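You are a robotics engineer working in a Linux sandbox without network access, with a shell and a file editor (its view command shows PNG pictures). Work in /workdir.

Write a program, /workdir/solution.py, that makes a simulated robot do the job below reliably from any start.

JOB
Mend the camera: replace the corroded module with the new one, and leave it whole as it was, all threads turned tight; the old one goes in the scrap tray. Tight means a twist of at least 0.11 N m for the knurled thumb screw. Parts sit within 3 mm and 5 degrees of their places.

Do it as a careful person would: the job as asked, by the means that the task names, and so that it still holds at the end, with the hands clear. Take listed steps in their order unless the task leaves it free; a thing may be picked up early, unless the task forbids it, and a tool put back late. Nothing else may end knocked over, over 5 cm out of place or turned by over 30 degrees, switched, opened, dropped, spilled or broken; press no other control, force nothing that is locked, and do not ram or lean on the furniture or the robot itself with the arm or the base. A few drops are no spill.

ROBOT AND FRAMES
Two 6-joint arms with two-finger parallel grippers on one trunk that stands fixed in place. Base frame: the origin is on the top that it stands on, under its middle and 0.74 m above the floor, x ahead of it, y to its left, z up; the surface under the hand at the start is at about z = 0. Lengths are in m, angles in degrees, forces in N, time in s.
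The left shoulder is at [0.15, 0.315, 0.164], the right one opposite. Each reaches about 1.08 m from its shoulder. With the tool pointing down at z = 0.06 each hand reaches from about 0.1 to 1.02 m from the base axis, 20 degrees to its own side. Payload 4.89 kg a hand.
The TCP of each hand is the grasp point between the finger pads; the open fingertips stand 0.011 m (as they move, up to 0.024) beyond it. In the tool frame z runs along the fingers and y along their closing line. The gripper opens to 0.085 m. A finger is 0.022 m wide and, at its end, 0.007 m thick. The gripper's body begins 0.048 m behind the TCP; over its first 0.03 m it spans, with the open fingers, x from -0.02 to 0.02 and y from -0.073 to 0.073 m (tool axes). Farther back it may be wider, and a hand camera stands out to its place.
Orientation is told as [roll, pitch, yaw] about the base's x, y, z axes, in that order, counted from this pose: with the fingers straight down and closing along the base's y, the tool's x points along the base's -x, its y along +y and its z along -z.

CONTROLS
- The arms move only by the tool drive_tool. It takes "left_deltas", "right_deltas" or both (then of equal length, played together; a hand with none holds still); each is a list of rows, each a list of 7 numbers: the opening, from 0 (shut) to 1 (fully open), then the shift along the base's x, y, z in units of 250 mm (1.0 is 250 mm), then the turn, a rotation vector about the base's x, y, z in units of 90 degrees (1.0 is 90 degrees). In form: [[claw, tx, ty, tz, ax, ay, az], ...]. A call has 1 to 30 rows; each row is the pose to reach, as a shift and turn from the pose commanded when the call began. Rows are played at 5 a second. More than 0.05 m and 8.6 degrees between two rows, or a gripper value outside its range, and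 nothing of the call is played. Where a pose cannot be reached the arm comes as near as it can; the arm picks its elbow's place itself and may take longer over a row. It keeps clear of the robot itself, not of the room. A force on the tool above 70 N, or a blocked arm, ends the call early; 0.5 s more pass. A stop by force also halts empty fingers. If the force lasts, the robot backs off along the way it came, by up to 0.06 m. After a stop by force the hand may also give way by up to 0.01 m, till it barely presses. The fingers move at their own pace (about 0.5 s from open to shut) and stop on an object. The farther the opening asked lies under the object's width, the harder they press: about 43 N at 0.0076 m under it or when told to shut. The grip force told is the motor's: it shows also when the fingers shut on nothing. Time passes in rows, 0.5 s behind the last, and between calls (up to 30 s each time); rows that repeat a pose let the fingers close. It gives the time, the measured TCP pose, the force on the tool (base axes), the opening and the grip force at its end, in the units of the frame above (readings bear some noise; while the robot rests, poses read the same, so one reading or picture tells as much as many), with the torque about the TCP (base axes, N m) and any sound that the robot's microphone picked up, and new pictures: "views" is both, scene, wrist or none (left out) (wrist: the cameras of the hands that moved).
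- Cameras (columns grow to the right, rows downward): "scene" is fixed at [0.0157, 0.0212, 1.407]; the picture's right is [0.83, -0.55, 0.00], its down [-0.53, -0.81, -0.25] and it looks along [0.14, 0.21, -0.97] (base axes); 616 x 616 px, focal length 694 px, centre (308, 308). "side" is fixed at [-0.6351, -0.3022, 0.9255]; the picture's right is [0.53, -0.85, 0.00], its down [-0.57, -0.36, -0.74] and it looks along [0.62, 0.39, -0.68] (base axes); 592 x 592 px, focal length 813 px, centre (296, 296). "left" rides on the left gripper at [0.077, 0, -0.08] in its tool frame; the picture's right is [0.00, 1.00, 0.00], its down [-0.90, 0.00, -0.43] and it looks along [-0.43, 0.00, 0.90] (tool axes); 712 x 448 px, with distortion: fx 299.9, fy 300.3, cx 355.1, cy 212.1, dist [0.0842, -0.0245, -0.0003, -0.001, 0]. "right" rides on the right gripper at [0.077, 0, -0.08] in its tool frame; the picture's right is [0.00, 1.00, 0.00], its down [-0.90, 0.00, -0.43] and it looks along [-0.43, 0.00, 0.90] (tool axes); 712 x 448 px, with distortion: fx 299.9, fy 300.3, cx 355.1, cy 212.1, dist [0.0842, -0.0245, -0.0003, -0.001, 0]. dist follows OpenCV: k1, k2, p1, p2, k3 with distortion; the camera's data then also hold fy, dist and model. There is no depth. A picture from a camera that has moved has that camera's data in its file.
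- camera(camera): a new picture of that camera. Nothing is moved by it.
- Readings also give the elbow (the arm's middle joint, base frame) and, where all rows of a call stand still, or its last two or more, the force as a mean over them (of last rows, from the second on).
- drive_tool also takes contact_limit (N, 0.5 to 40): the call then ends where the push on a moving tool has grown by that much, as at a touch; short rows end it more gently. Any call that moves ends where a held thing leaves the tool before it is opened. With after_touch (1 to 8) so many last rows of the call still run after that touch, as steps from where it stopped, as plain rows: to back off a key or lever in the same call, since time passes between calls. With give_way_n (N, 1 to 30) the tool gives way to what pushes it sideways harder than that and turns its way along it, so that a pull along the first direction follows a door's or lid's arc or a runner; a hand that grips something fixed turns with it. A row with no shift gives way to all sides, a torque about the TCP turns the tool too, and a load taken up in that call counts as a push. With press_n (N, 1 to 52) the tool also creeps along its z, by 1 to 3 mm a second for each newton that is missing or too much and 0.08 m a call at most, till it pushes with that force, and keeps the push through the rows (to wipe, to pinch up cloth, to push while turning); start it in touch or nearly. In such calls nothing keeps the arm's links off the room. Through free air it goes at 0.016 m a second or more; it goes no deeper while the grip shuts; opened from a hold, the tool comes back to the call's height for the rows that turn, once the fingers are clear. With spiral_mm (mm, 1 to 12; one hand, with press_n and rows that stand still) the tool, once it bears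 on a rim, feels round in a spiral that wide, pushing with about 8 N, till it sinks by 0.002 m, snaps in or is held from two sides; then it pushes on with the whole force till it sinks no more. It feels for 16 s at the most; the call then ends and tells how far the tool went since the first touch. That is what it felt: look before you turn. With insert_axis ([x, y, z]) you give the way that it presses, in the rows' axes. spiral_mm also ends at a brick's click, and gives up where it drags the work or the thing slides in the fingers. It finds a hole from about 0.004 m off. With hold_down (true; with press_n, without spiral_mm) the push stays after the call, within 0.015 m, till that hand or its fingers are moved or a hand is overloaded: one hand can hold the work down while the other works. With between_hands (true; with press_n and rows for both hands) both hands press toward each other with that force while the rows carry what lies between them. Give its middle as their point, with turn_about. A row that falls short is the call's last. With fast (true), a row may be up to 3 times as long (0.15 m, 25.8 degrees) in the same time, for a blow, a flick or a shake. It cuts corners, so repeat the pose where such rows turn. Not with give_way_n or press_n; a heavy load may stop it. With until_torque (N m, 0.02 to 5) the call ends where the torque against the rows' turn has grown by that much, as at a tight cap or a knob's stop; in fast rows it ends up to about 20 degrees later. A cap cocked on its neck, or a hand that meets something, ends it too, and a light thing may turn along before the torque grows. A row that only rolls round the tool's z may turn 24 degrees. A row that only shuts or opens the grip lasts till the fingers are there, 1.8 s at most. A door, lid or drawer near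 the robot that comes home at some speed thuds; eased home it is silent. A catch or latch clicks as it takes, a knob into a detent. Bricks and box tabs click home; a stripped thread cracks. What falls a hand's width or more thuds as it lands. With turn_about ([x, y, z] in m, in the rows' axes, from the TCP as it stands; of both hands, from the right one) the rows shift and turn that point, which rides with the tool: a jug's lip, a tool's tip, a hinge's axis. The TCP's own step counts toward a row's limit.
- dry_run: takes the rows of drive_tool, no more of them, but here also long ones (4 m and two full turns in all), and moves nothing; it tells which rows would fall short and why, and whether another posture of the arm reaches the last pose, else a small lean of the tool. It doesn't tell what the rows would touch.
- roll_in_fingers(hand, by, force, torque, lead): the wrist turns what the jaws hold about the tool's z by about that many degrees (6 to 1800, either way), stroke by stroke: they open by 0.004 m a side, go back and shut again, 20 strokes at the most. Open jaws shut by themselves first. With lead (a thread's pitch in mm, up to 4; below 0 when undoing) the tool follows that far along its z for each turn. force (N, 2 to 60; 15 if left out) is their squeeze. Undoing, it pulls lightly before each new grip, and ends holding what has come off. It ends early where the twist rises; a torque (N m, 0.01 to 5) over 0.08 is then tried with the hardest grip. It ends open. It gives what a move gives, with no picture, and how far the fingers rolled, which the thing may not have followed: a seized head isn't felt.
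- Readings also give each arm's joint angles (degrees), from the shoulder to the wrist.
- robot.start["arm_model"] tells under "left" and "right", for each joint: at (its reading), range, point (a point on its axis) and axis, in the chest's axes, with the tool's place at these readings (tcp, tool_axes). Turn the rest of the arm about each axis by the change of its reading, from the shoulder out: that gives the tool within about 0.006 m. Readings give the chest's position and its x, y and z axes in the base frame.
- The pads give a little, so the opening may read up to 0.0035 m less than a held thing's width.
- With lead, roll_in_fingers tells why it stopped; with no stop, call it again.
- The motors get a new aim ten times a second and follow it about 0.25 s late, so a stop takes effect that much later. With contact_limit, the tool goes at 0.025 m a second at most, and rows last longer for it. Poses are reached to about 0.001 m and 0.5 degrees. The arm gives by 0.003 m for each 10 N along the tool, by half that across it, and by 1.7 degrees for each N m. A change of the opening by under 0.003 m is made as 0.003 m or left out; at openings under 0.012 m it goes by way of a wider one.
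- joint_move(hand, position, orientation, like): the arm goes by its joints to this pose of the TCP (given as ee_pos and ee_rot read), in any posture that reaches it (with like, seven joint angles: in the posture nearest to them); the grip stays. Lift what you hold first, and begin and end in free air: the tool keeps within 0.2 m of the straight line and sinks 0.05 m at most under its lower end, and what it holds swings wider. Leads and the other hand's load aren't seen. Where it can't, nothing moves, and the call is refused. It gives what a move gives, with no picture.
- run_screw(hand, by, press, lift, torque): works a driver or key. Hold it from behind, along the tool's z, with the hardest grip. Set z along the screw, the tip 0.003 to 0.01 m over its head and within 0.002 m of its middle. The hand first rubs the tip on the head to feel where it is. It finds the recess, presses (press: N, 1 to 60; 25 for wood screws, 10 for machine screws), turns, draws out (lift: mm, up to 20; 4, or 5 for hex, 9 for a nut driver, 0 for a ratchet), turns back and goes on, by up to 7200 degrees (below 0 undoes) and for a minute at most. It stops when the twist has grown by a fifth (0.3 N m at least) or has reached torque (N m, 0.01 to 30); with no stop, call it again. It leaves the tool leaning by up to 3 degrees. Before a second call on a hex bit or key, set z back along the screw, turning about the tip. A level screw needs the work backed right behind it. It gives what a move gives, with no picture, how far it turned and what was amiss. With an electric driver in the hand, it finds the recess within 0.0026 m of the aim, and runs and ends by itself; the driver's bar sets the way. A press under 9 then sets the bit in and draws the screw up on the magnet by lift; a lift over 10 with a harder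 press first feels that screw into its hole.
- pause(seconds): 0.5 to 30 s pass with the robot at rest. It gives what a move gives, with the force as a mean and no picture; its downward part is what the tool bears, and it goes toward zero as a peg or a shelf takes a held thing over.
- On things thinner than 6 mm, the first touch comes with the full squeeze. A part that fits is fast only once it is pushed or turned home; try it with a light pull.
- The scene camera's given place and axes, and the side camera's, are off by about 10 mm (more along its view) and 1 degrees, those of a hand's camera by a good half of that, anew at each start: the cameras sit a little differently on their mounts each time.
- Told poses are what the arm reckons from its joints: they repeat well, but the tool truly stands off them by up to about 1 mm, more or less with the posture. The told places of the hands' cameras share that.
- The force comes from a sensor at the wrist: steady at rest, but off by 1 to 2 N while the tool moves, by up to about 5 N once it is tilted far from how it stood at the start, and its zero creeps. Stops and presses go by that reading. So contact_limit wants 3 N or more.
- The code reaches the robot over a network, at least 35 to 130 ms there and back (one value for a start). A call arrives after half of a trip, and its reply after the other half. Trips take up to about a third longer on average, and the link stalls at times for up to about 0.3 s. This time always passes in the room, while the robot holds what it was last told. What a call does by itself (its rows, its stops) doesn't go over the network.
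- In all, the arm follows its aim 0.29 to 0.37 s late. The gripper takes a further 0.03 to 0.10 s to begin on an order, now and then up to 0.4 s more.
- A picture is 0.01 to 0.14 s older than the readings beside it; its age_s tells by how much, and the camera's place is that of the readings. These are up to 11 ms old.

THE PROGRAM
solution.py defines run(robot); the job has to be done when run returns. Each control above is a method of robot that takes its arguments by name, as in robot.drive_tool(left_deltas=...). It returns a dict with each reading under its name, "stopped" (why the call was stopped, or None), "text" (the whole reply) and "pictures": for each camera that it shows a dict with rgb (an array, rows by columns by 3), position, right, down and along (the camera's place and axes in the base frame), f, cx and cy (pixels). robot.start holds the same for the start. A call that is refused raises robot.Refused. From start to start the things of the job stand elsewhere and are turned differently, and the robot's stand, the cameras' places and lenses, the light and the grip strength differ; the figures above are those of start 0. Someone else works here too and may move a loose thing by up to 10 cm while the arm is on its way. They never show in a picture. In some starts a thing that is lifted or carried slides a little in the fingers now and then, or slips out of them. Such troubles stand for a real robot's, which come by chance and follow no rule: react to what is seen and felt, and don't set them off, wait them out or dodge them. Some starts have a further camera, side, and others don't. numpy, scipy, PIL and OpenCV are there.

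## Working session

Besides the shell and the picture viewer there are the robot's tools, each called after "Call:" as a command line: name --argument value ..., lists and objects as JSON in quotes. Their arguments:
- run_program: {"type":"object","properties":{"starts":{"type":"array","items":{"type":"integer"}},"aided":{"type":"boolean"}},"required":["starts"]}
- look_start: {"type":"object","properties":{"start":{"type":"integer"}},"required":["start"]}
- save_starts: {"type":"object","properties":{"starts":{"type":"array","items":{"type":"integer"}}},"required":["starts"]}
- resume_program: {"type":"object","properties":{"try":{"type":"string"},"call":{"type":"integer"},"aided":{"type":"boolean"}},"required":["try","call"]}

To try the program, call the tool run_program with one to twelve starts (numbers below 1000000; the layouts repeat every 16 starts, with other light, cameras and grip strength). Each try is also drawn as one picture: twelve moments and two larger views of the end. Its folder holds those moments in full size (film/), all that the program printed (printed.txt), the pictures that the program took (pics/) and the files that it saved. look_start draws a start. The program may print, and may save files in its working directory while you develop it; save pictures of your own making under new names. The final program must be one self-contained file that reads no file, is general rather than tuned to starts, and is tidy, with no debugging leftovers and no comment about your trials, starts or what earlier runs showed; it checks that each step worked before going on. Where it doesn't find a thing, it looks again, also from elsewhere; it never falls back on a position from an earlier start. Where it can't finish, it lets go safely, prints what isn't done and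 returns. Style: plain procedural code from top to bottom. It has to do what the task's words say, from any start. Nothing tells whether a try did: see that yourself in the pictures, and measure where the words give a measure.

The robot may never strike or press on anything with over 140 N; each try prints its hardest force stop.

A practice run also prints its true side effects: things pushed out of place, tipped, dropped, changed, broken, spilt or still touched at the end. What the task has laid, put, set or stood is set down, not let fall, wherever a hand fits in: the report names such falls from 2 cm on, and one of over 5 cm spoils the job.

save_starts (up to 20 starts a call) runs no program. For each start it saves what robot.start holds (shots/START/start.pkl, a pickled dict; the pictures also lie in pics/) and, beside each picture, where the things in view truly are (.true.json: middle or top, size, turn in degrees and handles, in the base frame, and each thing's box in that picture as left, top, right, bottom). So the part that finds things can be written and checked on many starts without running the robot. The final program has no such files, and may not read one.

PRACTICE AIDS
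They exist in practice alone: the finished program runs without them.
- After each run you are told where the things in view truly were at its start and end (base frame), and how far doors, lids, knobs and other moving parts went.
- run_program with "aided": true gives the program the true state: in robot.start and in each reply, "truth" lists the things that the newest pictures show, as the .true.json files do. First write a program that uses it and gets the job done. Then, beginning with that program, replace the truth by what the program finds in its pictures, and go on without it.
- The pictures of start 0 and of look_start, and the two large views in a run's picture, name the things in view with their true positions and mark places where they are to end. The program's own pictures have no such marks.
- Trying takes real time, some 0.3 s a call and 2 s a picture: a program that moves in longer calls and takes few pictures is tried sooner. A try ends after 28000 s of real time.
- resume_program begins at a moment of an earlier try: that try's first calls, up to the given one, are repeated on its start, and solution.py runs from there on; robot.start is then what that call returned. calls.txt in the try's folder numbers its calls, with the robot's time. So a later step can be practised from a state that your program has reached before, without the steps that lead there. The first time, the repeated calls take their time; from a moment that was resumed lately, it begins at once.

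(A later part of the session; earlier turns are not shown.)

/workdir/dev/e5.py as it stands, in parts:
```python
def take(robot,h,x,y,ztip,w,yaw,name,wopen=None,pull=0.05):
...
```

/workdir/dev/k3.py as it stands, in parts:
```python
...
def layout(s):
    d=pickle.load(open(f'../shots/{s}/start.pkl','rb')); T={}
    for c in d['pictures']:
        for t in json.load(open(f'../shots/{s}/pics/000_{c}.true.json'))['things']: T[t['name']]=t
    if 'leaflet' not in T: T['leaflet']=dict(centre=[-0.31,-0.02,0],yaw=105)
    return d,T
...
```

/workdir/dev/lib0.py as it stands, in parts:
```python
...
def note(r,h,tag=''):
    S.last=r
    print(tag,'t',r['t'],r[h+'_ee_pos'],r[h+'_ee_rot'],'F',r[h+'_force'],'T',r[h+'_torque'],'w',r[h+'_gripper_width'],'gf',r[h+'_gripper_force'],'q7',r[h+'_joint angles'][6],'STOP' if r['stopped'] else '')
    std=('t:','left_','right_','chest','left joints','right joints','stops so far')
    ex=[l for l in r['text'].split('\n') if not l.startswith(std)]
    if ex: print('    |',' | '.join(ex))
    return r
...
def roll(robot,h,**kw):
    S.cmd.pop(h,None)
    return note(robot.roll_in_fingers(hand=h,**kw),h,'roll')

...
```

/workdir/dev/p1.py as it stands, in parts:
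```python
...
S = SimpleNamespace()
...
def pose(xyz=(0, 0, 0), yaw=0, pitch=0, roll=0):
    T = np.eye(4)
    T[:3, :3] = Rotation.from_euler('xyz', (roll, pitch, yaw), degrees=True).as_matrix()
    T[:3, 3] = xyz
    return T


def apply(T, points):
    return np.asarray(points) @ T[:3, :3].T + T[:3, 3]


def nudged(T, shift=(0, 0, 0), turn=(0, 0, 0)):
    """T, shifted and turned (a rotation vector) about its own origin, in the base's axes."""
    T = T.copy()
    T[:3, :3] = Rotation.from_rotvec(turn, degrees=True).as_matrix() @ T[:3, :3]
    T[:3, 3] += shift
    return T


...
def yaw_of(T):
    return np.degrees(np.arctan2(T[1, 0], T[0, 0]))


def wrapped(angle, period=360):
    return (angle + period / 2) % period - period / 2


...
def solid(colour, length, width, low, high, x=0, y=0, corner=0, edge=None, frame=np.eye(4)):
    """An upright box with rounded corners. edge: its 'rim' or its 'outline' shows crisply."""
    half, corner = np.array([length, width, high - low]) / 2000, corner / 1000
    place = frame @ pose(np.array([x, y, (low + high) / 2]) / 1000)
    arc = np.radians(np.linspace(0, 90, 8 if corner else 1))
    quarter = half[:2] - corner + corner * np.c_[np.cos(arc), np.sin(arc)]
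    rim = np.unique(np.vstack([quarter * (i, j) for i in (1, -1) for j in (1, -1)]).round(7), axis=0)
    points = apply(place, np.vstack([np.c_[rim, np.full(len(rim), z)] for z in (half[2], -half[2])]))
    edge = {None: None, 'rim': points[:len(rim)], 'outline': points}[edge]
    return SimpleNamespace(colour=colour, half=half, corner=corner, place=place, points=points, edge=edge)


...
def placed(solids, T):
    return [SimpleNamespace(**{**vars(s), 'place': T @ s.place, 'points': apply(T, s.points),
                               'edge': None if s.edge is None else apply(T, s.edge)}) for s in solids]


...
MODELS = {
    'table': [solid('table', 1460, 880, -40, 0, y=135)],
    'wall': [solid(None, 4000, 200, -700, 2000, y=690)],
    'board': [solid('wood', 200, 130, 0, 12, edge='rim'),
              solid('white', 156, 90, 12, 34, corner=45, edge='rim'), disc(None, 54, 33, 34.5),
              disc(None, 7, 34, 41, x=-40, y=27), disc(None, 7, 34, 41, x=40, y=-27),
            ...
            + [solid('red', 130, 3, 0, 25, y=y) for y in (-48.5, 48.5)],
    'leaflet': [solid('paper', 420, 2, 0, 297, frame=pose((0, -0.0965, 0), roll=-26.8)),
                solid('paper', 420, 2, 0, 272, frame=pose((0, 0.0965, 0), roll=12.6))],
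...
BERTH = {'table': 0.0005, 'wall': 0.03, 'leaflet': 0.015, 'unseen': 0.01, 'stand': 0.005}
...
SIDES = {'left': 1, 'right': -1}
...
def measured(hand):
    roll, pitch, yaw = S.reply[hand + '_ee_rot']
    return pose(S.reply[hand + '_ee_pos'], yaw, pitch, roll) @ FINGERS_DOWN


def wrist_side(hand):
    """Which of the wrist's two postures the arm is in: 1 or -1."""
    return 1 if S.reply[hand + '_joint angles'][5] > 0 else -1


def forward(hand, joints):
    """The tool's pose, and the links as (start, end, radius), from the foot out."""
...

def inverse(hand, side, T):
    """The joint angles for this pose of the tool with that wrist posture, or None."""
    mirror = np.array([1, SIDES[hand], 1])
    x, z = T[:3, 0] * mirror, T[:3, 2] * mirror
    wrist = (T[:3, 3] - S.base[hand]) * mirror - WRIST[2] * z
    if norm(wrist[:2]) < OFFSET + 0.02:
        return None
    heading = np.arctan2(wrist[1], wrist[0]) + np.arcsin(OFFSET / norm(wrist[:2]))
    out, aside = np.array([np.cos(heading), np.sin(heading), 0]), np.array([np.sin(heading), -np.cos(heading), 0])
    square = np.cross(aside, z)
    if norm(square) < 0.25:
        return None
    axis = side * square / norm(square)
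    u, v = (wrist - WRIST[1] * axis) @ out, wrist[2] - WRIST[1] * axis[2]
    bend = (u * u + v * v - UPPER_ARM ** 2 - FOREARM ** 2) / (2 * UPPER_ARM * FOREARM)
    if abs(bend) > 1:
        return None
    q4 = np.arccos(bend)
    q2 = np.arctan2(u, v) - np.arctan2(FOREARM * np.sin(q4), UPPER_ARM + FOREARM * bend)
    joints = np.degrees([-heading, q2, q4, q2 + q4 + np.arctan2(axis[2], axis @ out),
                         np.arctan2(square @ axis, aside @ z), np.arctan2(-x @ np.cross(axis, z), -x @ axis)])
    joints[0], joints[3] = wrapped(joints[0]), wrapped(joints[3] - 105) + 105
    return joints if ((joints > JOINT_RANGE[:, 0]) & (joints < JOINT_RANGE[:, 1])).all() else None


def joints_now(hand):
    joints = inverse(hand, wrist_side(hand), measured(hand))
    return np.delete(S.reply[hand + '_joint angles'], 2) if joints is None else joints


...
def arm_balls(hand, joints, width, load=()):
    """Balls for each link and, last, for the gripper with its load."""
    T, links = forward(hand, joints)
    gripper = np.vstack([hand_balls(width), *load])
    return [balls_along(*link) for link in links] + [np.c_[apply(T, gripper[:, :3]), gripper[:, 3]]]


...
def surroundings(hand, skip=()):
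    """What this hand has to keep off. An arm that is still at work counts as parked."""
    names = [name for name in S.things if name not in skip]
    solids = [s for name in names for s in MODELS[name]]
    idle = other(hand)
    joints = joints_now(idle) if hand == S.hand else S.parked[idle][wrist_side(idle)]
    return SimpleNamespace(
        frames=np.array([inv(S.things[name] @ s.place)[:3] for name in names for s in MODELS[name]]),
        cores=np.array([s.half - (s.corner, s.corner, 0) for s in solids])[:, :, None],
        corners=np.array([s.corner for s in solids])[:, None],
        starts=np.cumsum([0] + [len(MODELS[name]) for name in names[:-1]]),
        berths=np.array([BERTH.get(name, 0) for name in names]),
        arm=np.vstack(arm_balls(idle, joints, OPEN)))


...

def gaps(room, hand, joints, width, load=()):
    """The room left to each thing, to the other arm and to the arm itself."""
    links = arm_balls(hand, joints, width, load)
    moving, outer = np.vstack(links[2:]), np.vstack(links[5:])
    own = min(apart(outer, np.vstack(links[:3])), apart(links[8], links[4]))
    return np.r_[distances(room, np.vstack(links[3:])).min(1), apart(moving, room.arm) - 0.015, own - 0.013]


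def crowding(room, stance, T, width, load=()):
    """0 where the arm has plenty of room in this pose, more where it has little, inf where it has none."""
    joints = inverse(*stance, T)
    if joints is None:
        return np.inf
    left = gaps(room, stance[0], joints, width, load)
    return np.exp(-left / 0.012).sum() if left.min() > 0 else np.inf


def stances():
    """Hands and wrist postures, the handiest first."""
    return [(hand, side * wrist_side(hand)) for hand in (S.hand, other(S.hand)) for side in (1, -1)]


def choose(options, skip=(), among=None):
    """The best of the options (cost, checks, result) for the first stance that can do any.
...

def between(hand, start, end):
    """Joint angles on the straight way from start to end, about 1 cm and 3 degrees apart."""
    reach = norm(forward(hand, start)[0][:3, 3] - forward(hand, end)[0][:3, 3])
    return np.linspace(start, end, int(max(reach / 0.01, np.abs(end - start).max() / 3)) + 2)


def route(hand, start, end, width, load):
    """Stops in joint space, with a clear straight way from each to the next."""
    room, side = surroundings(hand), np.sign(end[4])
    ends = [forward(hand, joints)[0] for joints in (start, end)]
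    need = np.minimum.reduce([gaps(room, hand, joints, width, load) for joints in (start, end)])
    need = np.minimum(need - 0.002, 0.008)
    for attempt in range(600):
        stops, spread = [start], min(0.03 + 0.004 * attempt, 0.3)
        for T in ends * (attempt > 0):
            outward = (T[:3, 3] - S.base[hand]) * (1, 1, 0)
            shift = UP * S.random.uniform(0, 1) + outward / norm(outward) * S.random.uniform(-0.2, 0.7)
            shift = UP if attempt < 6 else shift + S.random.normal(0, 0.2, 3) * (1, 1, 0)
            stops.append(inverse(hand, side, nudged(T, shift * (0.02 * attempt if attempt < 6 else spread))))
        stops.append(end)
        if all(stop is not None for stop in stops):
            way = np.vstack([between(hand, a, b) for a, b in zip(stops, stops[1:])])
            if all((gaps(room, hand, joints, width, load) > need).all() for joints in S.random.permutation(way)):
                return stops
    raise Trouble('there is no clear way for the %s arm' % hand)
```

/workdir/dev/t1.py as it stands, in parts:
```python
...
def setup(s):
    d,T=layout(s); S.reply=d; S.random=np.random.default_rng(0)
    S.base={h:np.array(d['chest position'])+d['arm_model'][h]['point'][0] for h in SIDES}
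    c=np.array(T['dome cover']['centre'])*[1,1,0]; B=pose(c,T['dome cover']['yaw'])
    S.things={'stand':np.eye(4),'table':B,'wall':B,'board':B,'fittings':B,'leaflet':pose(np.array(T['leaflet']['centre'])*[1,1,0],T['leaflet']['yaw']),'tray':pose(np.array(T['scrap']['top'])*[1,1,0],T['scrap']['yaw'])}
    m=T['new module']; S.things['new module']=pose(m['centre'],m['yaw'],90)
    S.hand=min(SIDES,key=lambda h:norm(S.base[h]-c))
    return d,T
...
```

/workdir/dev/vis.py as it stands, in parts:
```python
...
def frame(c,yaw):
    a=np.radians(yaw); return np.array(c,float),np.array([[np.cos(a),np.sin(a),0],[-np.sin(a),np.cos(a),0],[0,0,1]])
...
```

```bash
cd /workdir/dev; python3 - <<'EOF'
s=open('p1.py').read()
s=s.replace('''def wrist_side(hand):
    """Which of the wrist's two postures the arm is in: 1 or -1."""
    return 1 if S.reply[hand + '_joint angles'][5] > 0 else -1


''','')
s=s.replace('''def inverse(hand, side, T):
    """The joint angles for this pose of the tool with that wrist posture, or None."""''','''def inverse(hand, T):
    """The joint angles for this pose of the tool, in the arm's present posture, or None."""''')
s=s.replace("axis = side * square / norm(square)","axis = np.sign(S.reply[hand + '_joint angles'][5]) * square / norm(square)")
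s=s.replace("inverse(hand, wrist_side(hand), measured(hand))","inverse(hand, measured(hand))")
s=s.replace("S.parked[idle][wrist_side(idle)]","S.parked[idle]")
s=s.replace("def crowding(room, stance, T, width, load=()):","def crowding(room, hand, T, width, load=()):").replace("inverse(*stance, T)","inverse(hand, T)").replace("gaps(room, stance[0], joints","gaps(room, hand, joints")
a=s.index("def stances():"); b=s.index("def between(")
s=s[:a]+'''def choose(options, skip=(), hands=None, most=60):
    """The first hand that can do any of the options (cost, checks, result), and its best result.

    The checks are (pose, opening, load) for each pose that the hand has to take.
    """
    options = sorted(options, key=lambda option: option[0])
    for hand in hands or S.hands:
        room, now, known, found = surroundings(hand, skip), joints_now(hand), {}, []
        for cost, checks, result in options:
            for T, width, load in checks:
                key = (T.tobytes(), width, len(load))
                if key not in known:
                    known[key] = crowding(room, hand, T, width, load)
                cost += known[key]
                if cost == np.inf:
                    break
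            else:
                way = np.array([now] + [inverse(hand, check[0]) for check in checks])
                found.append((cost + np.abs(np.diff(way, axis=0)).max(1).sum() / 400, result))
                if len(found) == most:
                    break
        if found:
            return hand, min(found, key=lambda entry: entry[0])[1]
    return None, None


'''+s[b:]
s=s.replace("room, side = surroundings(hand), np.sign(end[4])","room = surroundings(hand)").replace("inverse(hand, side, nudged","inverse(hand, nudged")
s=s.replace("8 if corner else 1","11 if corner else 1")
open('p1.py','w').write(s)
EOF
cat > p2.py <<'EOF'


# ---------------------------------------------------------------- seeing

# Ranges of brightness, blueness and greenness (logarithms), counted from the table's colour.
RANGES = {'table': ((-1.3, 0.7), (-0.15, 0.3), (-0.15, 0.15)),
          'wood': ((-1.3, 1.2), (-1.4, -0.52), (-0.1, 0.4)),
          'white': ((-0.3, 3), (-0.58, -0.17), (-0.16, 0.16)),
          'dark': ((-4, -0.2), (-0.6, -0.13), (-0.2, 0.2)),
          'metal': ((-4, 3), (-0.55, -0.11), (-0.2, 0.2)),
          'green': ((-4, 3), (-0.7, 0.3), (0.17, 4)),
          'red': ((-4, 3), (-4, -0.5), (-4, -0.3)),
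          'rust': ((-4, 1), (-4, -0.5), (-0.3, 0.4)),
          'any': None, None: None}
COLOURS = list(RANGES)
UNKNOWN = COLOURS.index(None)
FLAT, UPRIGHT, FREE = (0, 1, 5), (0, 1, 2, 5), (0, 1, 2, 3, 4, 5)
MAP_SIDE, MAP_CELL = 241, 0.005


def view_of(picture, camera):
    """A picture without its distortion, with how well each pixel suits each colour."""
    K = np.array([[picture['f'], 0, picture['cx']], [0, picture.get('fy', picture['f']), picture['cy']], [0, 0, 1]])
    height, width = picture['rgb'].shape[:2]
    u, v = cv2.initUndistortRectifyMap(K, np.array(picture.get('dist', np.zeros(5)), float), None, K,
                                       (width, height), cv2.CV_32FC1)
    rgb = cv2.remap(picture['rgb'].astype(np.float32), u, v, cv2.INTER_LINEAR)
    red, green, blue = cv2.split(np.log(cv2.GaussianBlur(rgb, (0, 0), 0.7) + 8))
    traits = [(red + green + blue) / 3, blue - red, 2 * green - red - blue]
    table = (traits[1] > 0.17) & (traits[1] < 0.45) & (np.abs(traits[2]) < 0.12)
    normal = [np.median(trait[table]) for trait in traits] if table.mean() > 0.03 else (4.6, 0.29, 0)
    suits = np.zeros((len(COLOURS), height, width), np.float16)
    for k, colour in enumerate(COLOURS[:-2]):
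        inside = [np.minimum(trait - middle - low, high + middle - trait)
                  for trait, middle, (low, high) in zip(traits, normal, RANGES[colour])]
        suits[k] = np.clip(0.5 + np.minimum.reduce(inside) / 0.08, 0, 1)
    suits[COLOURS.index('any')] = 1 - suits[0]
    told = np.eye(4)
    told[:3, :3] = Rotation.from_matrix(np.c_[picture['right'], picture['down'], picture['along']]).as_matrix()
    told[:3, 3] = picture['position']
    arms = [arm_balls(hand, joints_now(hand), S.reply[hand + '_gripper_width']) for hand in SIDES]
    return SimpleNamespace(camera=camera, told=told, K=K, rgb=rgb, suits=suits, arms=np.vstack(arms[0] + arms[1]),
                           blank=(u < 1) | (v < 1) | (u > width - 2) | (v > height - 2))


def eye(view):
    return view.told @ S.mount.get(view.camera, np.eye(4))


def pixels(view, points):
    """The pixels of points that are given in the camera's frame."""
    return (points / points[:, 2:]) @ view.K[:2].T


def at_height(view, pixel, z):
    camera = eye(view)
    ray = camera[:3, :3] @ inv(view.K) @ (*pixel, 1)
    return camera[:3, 3] + ray * (z - camera[2, 3]) / min(ray[2], -1e-3)


def paint(view, solids, T, margin=None):
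    """Which solid shows at each pixel (-1: none), and the part of the picture that this covers."""
    to_camera = inv(eye(view)) @ T
    height, outlines = inv(to_camera)[2, 3], []
    for k in sorted(range(len(solids)), key=lambda k: -abs(solids[k].place[2, 3] - height)):
        points = apply(to_camera, solids[k].points)
        ahead = points[:, 2] > 0.02
        if not ahead.all():
            a, b = points[ahead][:, None], points[~ahead][None]
            cuts = a + (b - a) * (a[..., 2:] - 0.02) / (a[..., 2:] - b[..., 2:])
            points = np.vstack([points[ahead], cuts.reshape(-1, 3)])
        if len(points):
            outlines.append((k, cv2.convexHull(pixels(view, points).astype(np.float32))[:, 0]))
    low, high = np.zeros(2, int), np.array(view.blank.shape[::-1])
    if margin is not None and outlines:
        corners = np.vstack([outline for _, outline in outlines])
        low = np.clip(corners.min(0) - margin, 0, high - 1).astype(int)
        high = np.clip(corners.max(0) + margin + 1, low + 1, high).astype(int)
    shown = np.full((high - low)[::-1], -1, np.int16)
    for k, outline in outlines:
        cv2.fillConvexPoly(shown, np.round((outline - low) * 16).astype(np.int32), k, shift=4)
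    return shown, (slice(low[1], high[1]), slice(low[0], high[0]))


def colours_of(solids):
    return np.array([COLOURS.index(s.colour) for s in solids] + [UNKNOWN])


def backdrop(view, skip=()):
    """What the picture should show without the skipped things, and how well it does."""
    colour = np.full(view.blank.shape, UNKNOWN if 'table' in S.things else 0)
    names = [name for name in S.things if name not in (*skip, 'wall', 'unseen')]
    for name in sorted(names, key=lambda name: (name != 'table', name in BERTH, S.things[name][2, 3])):
        shown, _ = paint(view, MODELS[name], S.things[name])
        colour = np.where(shown < 0, colour, colours_of(MODELS[name])[shown])
    hidden = view.blank.astype(np.uint8)
    centres = apply(inv(eye(view)), view.arms[:, :3])
    for centre, radius in zip(centres, view.arms[:, 3] + 0.002):
        if centre[2] > 1.3 * radius + 0.01:
            middle = tuple(int(x) for x in pixels(view, centre[None])[0])
            cv2.circle(hidden, middle, int(view.K[0, 0] * radius * norm(centre) / centre[2] ** 2) + 1, 1, -1)
    colour[hidden > 0] = UNKNOWN
    known = colour != UNKNOWN
    usual = np.take_along_axis(view.suits, colour[None], 0)[0].astype(np.float32)
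    return SimpleNamespace(view=view, colour=colour, hidden=hidden > 0, known=known, usual=usual,
                           strange=(1 - usual) * known)


def gain(back, solids, T):
    """How many more pixels are explained with the thing at T than without it."""
    shown, box = paint(back.view, solids, T, 0)
    step = 1 + int(np.sqrt(shown.size) / 110)
    box = tuple(slice(side.start, side.stop, step) for side in box)
    colour = colours_of(solids)[shown[::step, ::step]]
    own = np.take_along_axis(back.view.suits[(slice(None), *box)], colour[None], 0)[0]
    return ((own - back.usual[box]) * (back.known[box] & (colour != UNKNOWN))).sum() * step ** 2


def likeness(back, solids, T):
    """Near 1 where the thing shows at T in its colours, with nothing unexplained around it."""
    shown, box = paint(back.view, solids, T, 12)
    colour, covered = colours_of(solids)[shown], (shown >= 0).astype(np.uint8)
    seen = (colour != UNKNOWN) & ~back.hidden[box]
    if seen.sum() < max(30, 0.3 * (colour != UNKNOWN).sum()):
        return 0
    own = np.take_along_axis(back.view.suits[(slice(None), *box)], colour[None], 0)[0]
    around = cv2.distanceTransform(1 - covered, cv2.DIST_L2, 3)
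    around = (around > 1.5) & (around < np.clip(0.15 * np.sqrt(covered.sum()), 4, 12)) & back.known[box]
    return own[seen].astype(float).mean() - back.strange[box][around].sum() / (around.sum() + 1)


def stirred(T, free, amounts):
    """T, changed in its free directions: shifts in m, turns in radians."""
    change = np.zeros(6)
    change[list(free)] = amounts
    return nudged(T, change[:3], np.degrees(change[3:]))


def climb(backs, solids, T, free, step, rounds=4):
    """The pose near T that explains the most, sought in steps that get smaller."""
    size = max(np.abs(s.points).max() for s in solids)
    best = sum(gain(back, solids, T) for back in backs)
    for _ in range(rounds):
        moves = np.diag([step if axis < 3 else min(step / size, 0.3) for axis in free])
        for _ in range(12):
            before = best
            for move in (*moves, *-moves):
                trial = stirred(T, free, move)
                value = sum(gain(back, solids, trial) for back in backs)
                if value > best:
                    best, T = value, trial
            if best == before:
                break
        step /= 2
    return best, T


def edge_marks(back, solids, T, reach):
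    """Points on the thing's edges, with the pixel, the normal and the strength of the edge seen near each."""
    view, to_camera = back.view, inv(eye(back.view)) @ T
    shown, _ = paint(view, solids, T)
    points, normals, owners = [], [], []
    for k, s in enumerate(solids):
        if s.edge is not None and apply(to_camera, s.edge)[:, 2].min() > 0.02:
            flat = pixels(view, apply(to_camera, s.edge))
            order = cv2.convexHull(flat.astype(np.float32), returnPoints=False)[:, 0]
            for a, b in zip(order, np.roll(order, -1)):
                run = flat[b] - flat[a]
                for share in np.arange(S.random.uniform(0, 3), min(norm(run), 2000), 3) / norm(run):
                    points.append(s.edge[a] + share * (s.edge[b] - s.edge[a]))
                    normals.append(np.array([run[1], -run[0]]) / norm(run))
                    owners.append(k)
    points, normals = np.reshape(points, (-1, 3)), np.reshape(normals, (-1, 2))
    flat = pixels(view, apply(to_camera, points))
    size = np.array(shown.shape[::-1])
    inner, outer = (np.clip(np.round(flat + k * normals), 0, size - 1).astype(int).T[::-1] for k in (-1.5, reach))
    keep = (shown[tuple(inner)] == owners) & ~back.hidden[tuple(inner)] & ~back.hidden[tuple(outer)]
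    keep &= ((flat > reach + 2) & (flat < size - reach - 3)).all(1)
    points, normals, flat = points[keep], normals[keep], flat[keep]
    if not keep.any():
        return points, flat, normals, np.zeros(0)
    offsets = np.arange(-reach - 1, reach + 1.1, 0.5)
    line = flat[:, None] + offsets[:, None] * normals[:, None]
    profile = sum(cv2.remap(view.rgb, (line + k * normals[:, None, ::-1] * (1, -1)).astype(np.float32), None,
                            cv2.INTER_CUBIC) for k in (-1, 0, 1)) / 3
    slope = norm(profile[:, 2:] - profile[:, :-2], axis=2)
    peak = 1 + (slope * np.exp(-0.5 * (offsets[1:-1] / reach) ** 2))[:, 1:-1].argmax(1)
    left, top, right = (slope[np.arange(len(peak)), peak + k] for k in (-1, 0, 1))
    offset = offsets[1 + peak] + np.clip(0.25 * (right - left) / np.maximum(2 * top - left - right, 1e-3), -0.5, 0.5)
    return points, flat + offset[:, None] * normals, normals, np.clip(top / 10 - 0.3, 0, 1)


def refine(backs, solids, T, free, guesses=None, reaches=(4, 2.5, 2)):
    """Fit the thing's edges; gives its pose and the share of them that fit.

    With guesses, one rough pose for each picture, the camera's seat on its mount is fitted too.
    """
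    camera, share = backs[0].view.camera, 0
    for turn, reach in enumerate(reaches):
        starts = guesses if guesses and turn == 0 else [T] * len(backs)
        marks = [edge_marks(back, solids, start, reach) for back, start in zip(backs, starts)]
        strengths = np.concatenate([mark[3] for mark in marks])
        if strengths.sum() < 12:
            return T, 0
        mount = S.mount.get(camera, np.eye(4))

        def misses(x):
            thing = stirred(T, free, x[:len(free)])
            fixed = stirred(mount, FREE, x[len(free):]) if guesses else mount
            return np.concatenate([
                ((pixels(back.view, apply(inv(back.view.told @ fixed) @ thing, points)) - flat) * normals).sum(1)
                for back, (points, flat, normals, _) in zip(backs, marks)])

        x = np.zeros(len(free) + (6 if guesses else 0))
        for scale in (30, 2, 0.6) if guesses else (1.5, 0.6):
            x = least_squares(lambda x: np.r_[misses(x) * strengths, 20 * x], x, loss='cauchy', f_scale=scale,
                              x_scale=0.001, max_nfev=25).x
        share = (strengths * (np.abs(misses(x)) < 1.2)).sum() / len(strengths)
        T = stirred(T, free, x[:len(free)])
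        if guesses:
            S.mount[camera] = stirred(mount, FREE, x[len(free):])
    return T, share


def detect(back, solids, rests, turns, most=4):
    """Where a thing may rest on the table, as (likeness, pose), the likeliest first."""
    view = back.view
    own = view.suits[[k for k in colours_of(solids) if k != UNKNOWN]].max(0)
    mask = cv2.morphologyEx((own * back.strange > 0.5).astype(np.uint8), cv2.MORPH_CLOSE, np.ones((3, 3)))
    _, _, stats, middles = cv2.connectedComponentsWithStats(cv2.morphologyEx(mask, cv2.MORPH_OPEN, np.ones((3, 3))))
    seeds = []
    for area, middle in zip(stats[1:, cv2.CC_STAT_AREA], middles[1:]):
        starts = []
        for rest in rests:
            points = apply(rest, np.vstack([s.points for s in solids]))
            centre = (points.min(0) + points.max(0)) / 2
            place = at_height(view, middle, centre[2])
            starts += [pose(place * (1, 1, 0), turn) @ nudged(rest, -centre * (1, 1, 0)) for turn in turns]
        whole = (paint(view, solids, starts[0], 0)[0] >= 0).sum()
        if norm(place[:2]) < 1.2 and whole > 60 and 0.12 < area / whole < 4:
            values = [gain(back, solids, T) for T in starts]
            seeds.append((max(values) / whole, [starts[k] for k in np.argsort(values)[::-1][:5]]))
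    step, found = 0.2 * max(np.abs(s.points).max() for s in solids), []
    for _, starts in sorted(seeds, key=lambda seed: -seed[0])[:most]:
        _, T = max((climb([back], solids, T, FLAT, step, 2) for T in starts), key=lambda result: result[0])
        _, T = climb([back], solids, T, FLAT, step / 2, 5)
        found.append((likeness(back, solids, T), T))
    return sorted(found, key=lambda entry: -entry[0])


def map_points():
    """The cells of the map of the table, which is centred under the robot."""
    steps = (np.arange(MAP_SIDE) - MAP_SIDE // 2) * MAP_CELL
    x, y = np.meshgrid(steps, steps, indexing='ij')
    return np.c_[x.ravel(), y.ravel(), np.zeros(x.size)] + S.map_centre


def update_map(back):
    """Note which cells of the table this picture shows bare (1) or covered by something unknown (-1)."""
    points = apply(inv(eye(back.view)), map_points())
    flat = np.round(pixels(back.view, points)).astype(int)
    cells = np.flatnonzero((points[:, 2] > 0.05) & ((flat >= 0) & (flat < back.known.shape[::-1])).all(1))
    spots = flat[cells, 1], flat[cells, 0]
    table = cv2.erode((back.colour == 0).astype(np.uint8), np.ones((9, 9)))[spots] > 0
    S.map[cells[table]] = np.where(cv2.blur(back.usual, (3, 3))[spots][table] > 0.4, 1, -1)
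EOF
sed -i "s/solid('paper'/solid('any'/g" p1.py
cat > t4.py <<'EOF'
exec(open('p1.py').read()+open('p2.py').read())
import pickle,json,time,sys
from k3 import layout
def init(d):
    S.reply=d; S.random=np.random.default_rng(0); S.mount={}; S.things={'stand':np.eye(4)}
    S.base={'left':np.array([0.06,0.42,0.164]),'right':np.array([0.06,-0.42,0.164])}
def overlay(view,items,back=None):
    im=view.rgb.clip(0,255).astype(np.uint8).copy()
    if back is not None: im[~back.known]//=2; im[back.strange>0.5]=im[back.strange>0.5]//2+np.array([127,0,127],np.uint8)
    for solids,T in items:
        sh,_=paint(view,solids,T); e=(sh!=np.roll(sh,1,0))|(sh!=np.roll(sh,1,1)); im[e]=(255,255,0)
    return im
def sheet(ims,cols,f='/tmp/m.png',scale=1):
    h=max(i.shape[0] for i in ims); w=max(i.shape[1] for i in ims)
    ims=[np.pad(i,((0,h-i.shape[0]),(0,w-i.shape[1]),(0,0))) for i in ims]; ims+=[ims[0]*0]*(-len(ims)%cols)
    cv2.imwrite(f,cv2.resize(np.vstack([np.hstack(ims[i:i+cols]) for i in range(0,len(ims),cols)]),None,fx=scale,fy=scale,interpolation=cv2.INTER_AREA)[:,:,::-1])
WHOLE=MODELS['board']+placed(MODELS['cover'],pose((0,0,0.034)))
if __name__=='__main__':
  for s in range(16):
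    d,T=layout(s); init(d); c=np.array(T['dome cover']['centre']); out=[]; t=time.time()
    for cam in ('scene','side'):
        v=view_of(d['pictures'][cam],cam); b=backdrop(v)
        r=detect(b,WHOLE,[np.eye(4)],range(0,180,30))
        out.append(cam+' '+' '.join(f"{l:.2f}:{norm(P[:2,3]-c[:2])*1000:.0f}/{wrapped(yaw_of(P)-T['dome cover']['yaw'],180):.0f}" for l,P in r))
    print(s,' | '.join(out),round(time.time()-t,1))
EOF
python3 t4.py
```

```text
0 scene 0.87:4/-0 0.02:668/0 -0.01:326/-2 -0.40:899/72 | side 0.76:9/1 -0.18:855/2 -0.23:899/84 -0.24:264/62 0.8
1 scene 0.87:28/1 0.01:419/5 0.01:385/-26 -0.24:408/80 | side 0.93:15/-0 0.92:15/0 0.6
2 scene 0.89:16/1 0.89:17/1 | side 0.94:1/-1 0.44:23/54 -0.02:401/-5 0.5
3 scene 0.89:23/-1 0.13:69/69 -0.04:372/-1 -0.34:291/-86 | side 0.93:12/-1 0.00:646/28 -0.17:449/81 -0.27:852/72 0.8
4 scene 0.91:20/0 0.50:385/57 0.00:293/2 -0.08:228/37 | side 0.95:13/0 0.00:842/88 0.00:306/-4 -0.06:439/86 0.7
5 scene 0.89:15/1 0.13:598/24 0.01:665/-1 -0.50:717/-6 | side 0.89:7/-1 0.32:828/-85 -0.09:1031/59 -0.29:208/6 0.8
6 scene 0.88:9/-1 0.75:735/-43 -0.22:434/20 -0.31:313/9 | side 0.94:14/-0 0.92:16/3 0.00:335/51 -0.22:416/15 0.7
7 scene 0.88:19/1 0.01:792/-82 -0.27:885/-31 -0.27:365/-2 | side 0.94:12/-0 0.93:11/-0 -0.36:439/-64 0.7
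8 scene 0.88:8/-0 0.88:9/-1 0.11:347/76 0.00:394/-11 | side 0.93:10/1 -0.29:1171/38 -0.36:851/-75 -0.45:471/71 0.8
9 scene 0.90:13/-0 0.22:53/83 -0.24:460/-32 -0.43:306/-64 | side 0.86:4/1 0.08:295/15 0.00:315/27 -0.24:376/33 0.8
10 scene 0.91:13/-0 0.90:13/-1 -0.32:261/-4 -0.38:453/-15 | side 0.88:25/-1 0.88:25/2 0.26:54/87 -0.13:822/-6 0.8
11 scene 0.88:21/0 -0.32:426/-9 -0.44:352/15 -0.46:924/-29 | side 0.94:2/1 -0.17:291/0 -0.17:438/-33 -0.32:1312/-44 0.7
12 scene 0.92:5/0 0.92:5/-0 -0.01:374/6 -0.30:372/5 | side 0.93:9/-0 0.92:9/0 0.10:397/-1 0.7
13 scene 0.90:23/1 0.09:317/-31 0.00:827/-58 -0.20:105/7 | side 0.87:6/0 0.86:6/-0 0.05:263/-2 0.7
14 scene 0.85:15/0 0.85:14/1 -0.03:115/5 -0.45:355/82 | side 0.81:3/1 0.13:997/52 -0.21:349/7 -0.25:1019/21 0.7
15 scene 0.90:17/-0 -0.28:393/-4 -0.48:822/84 -0.48:313/18 | side 0.06:51/-85 0.03:502/60 0.6
```

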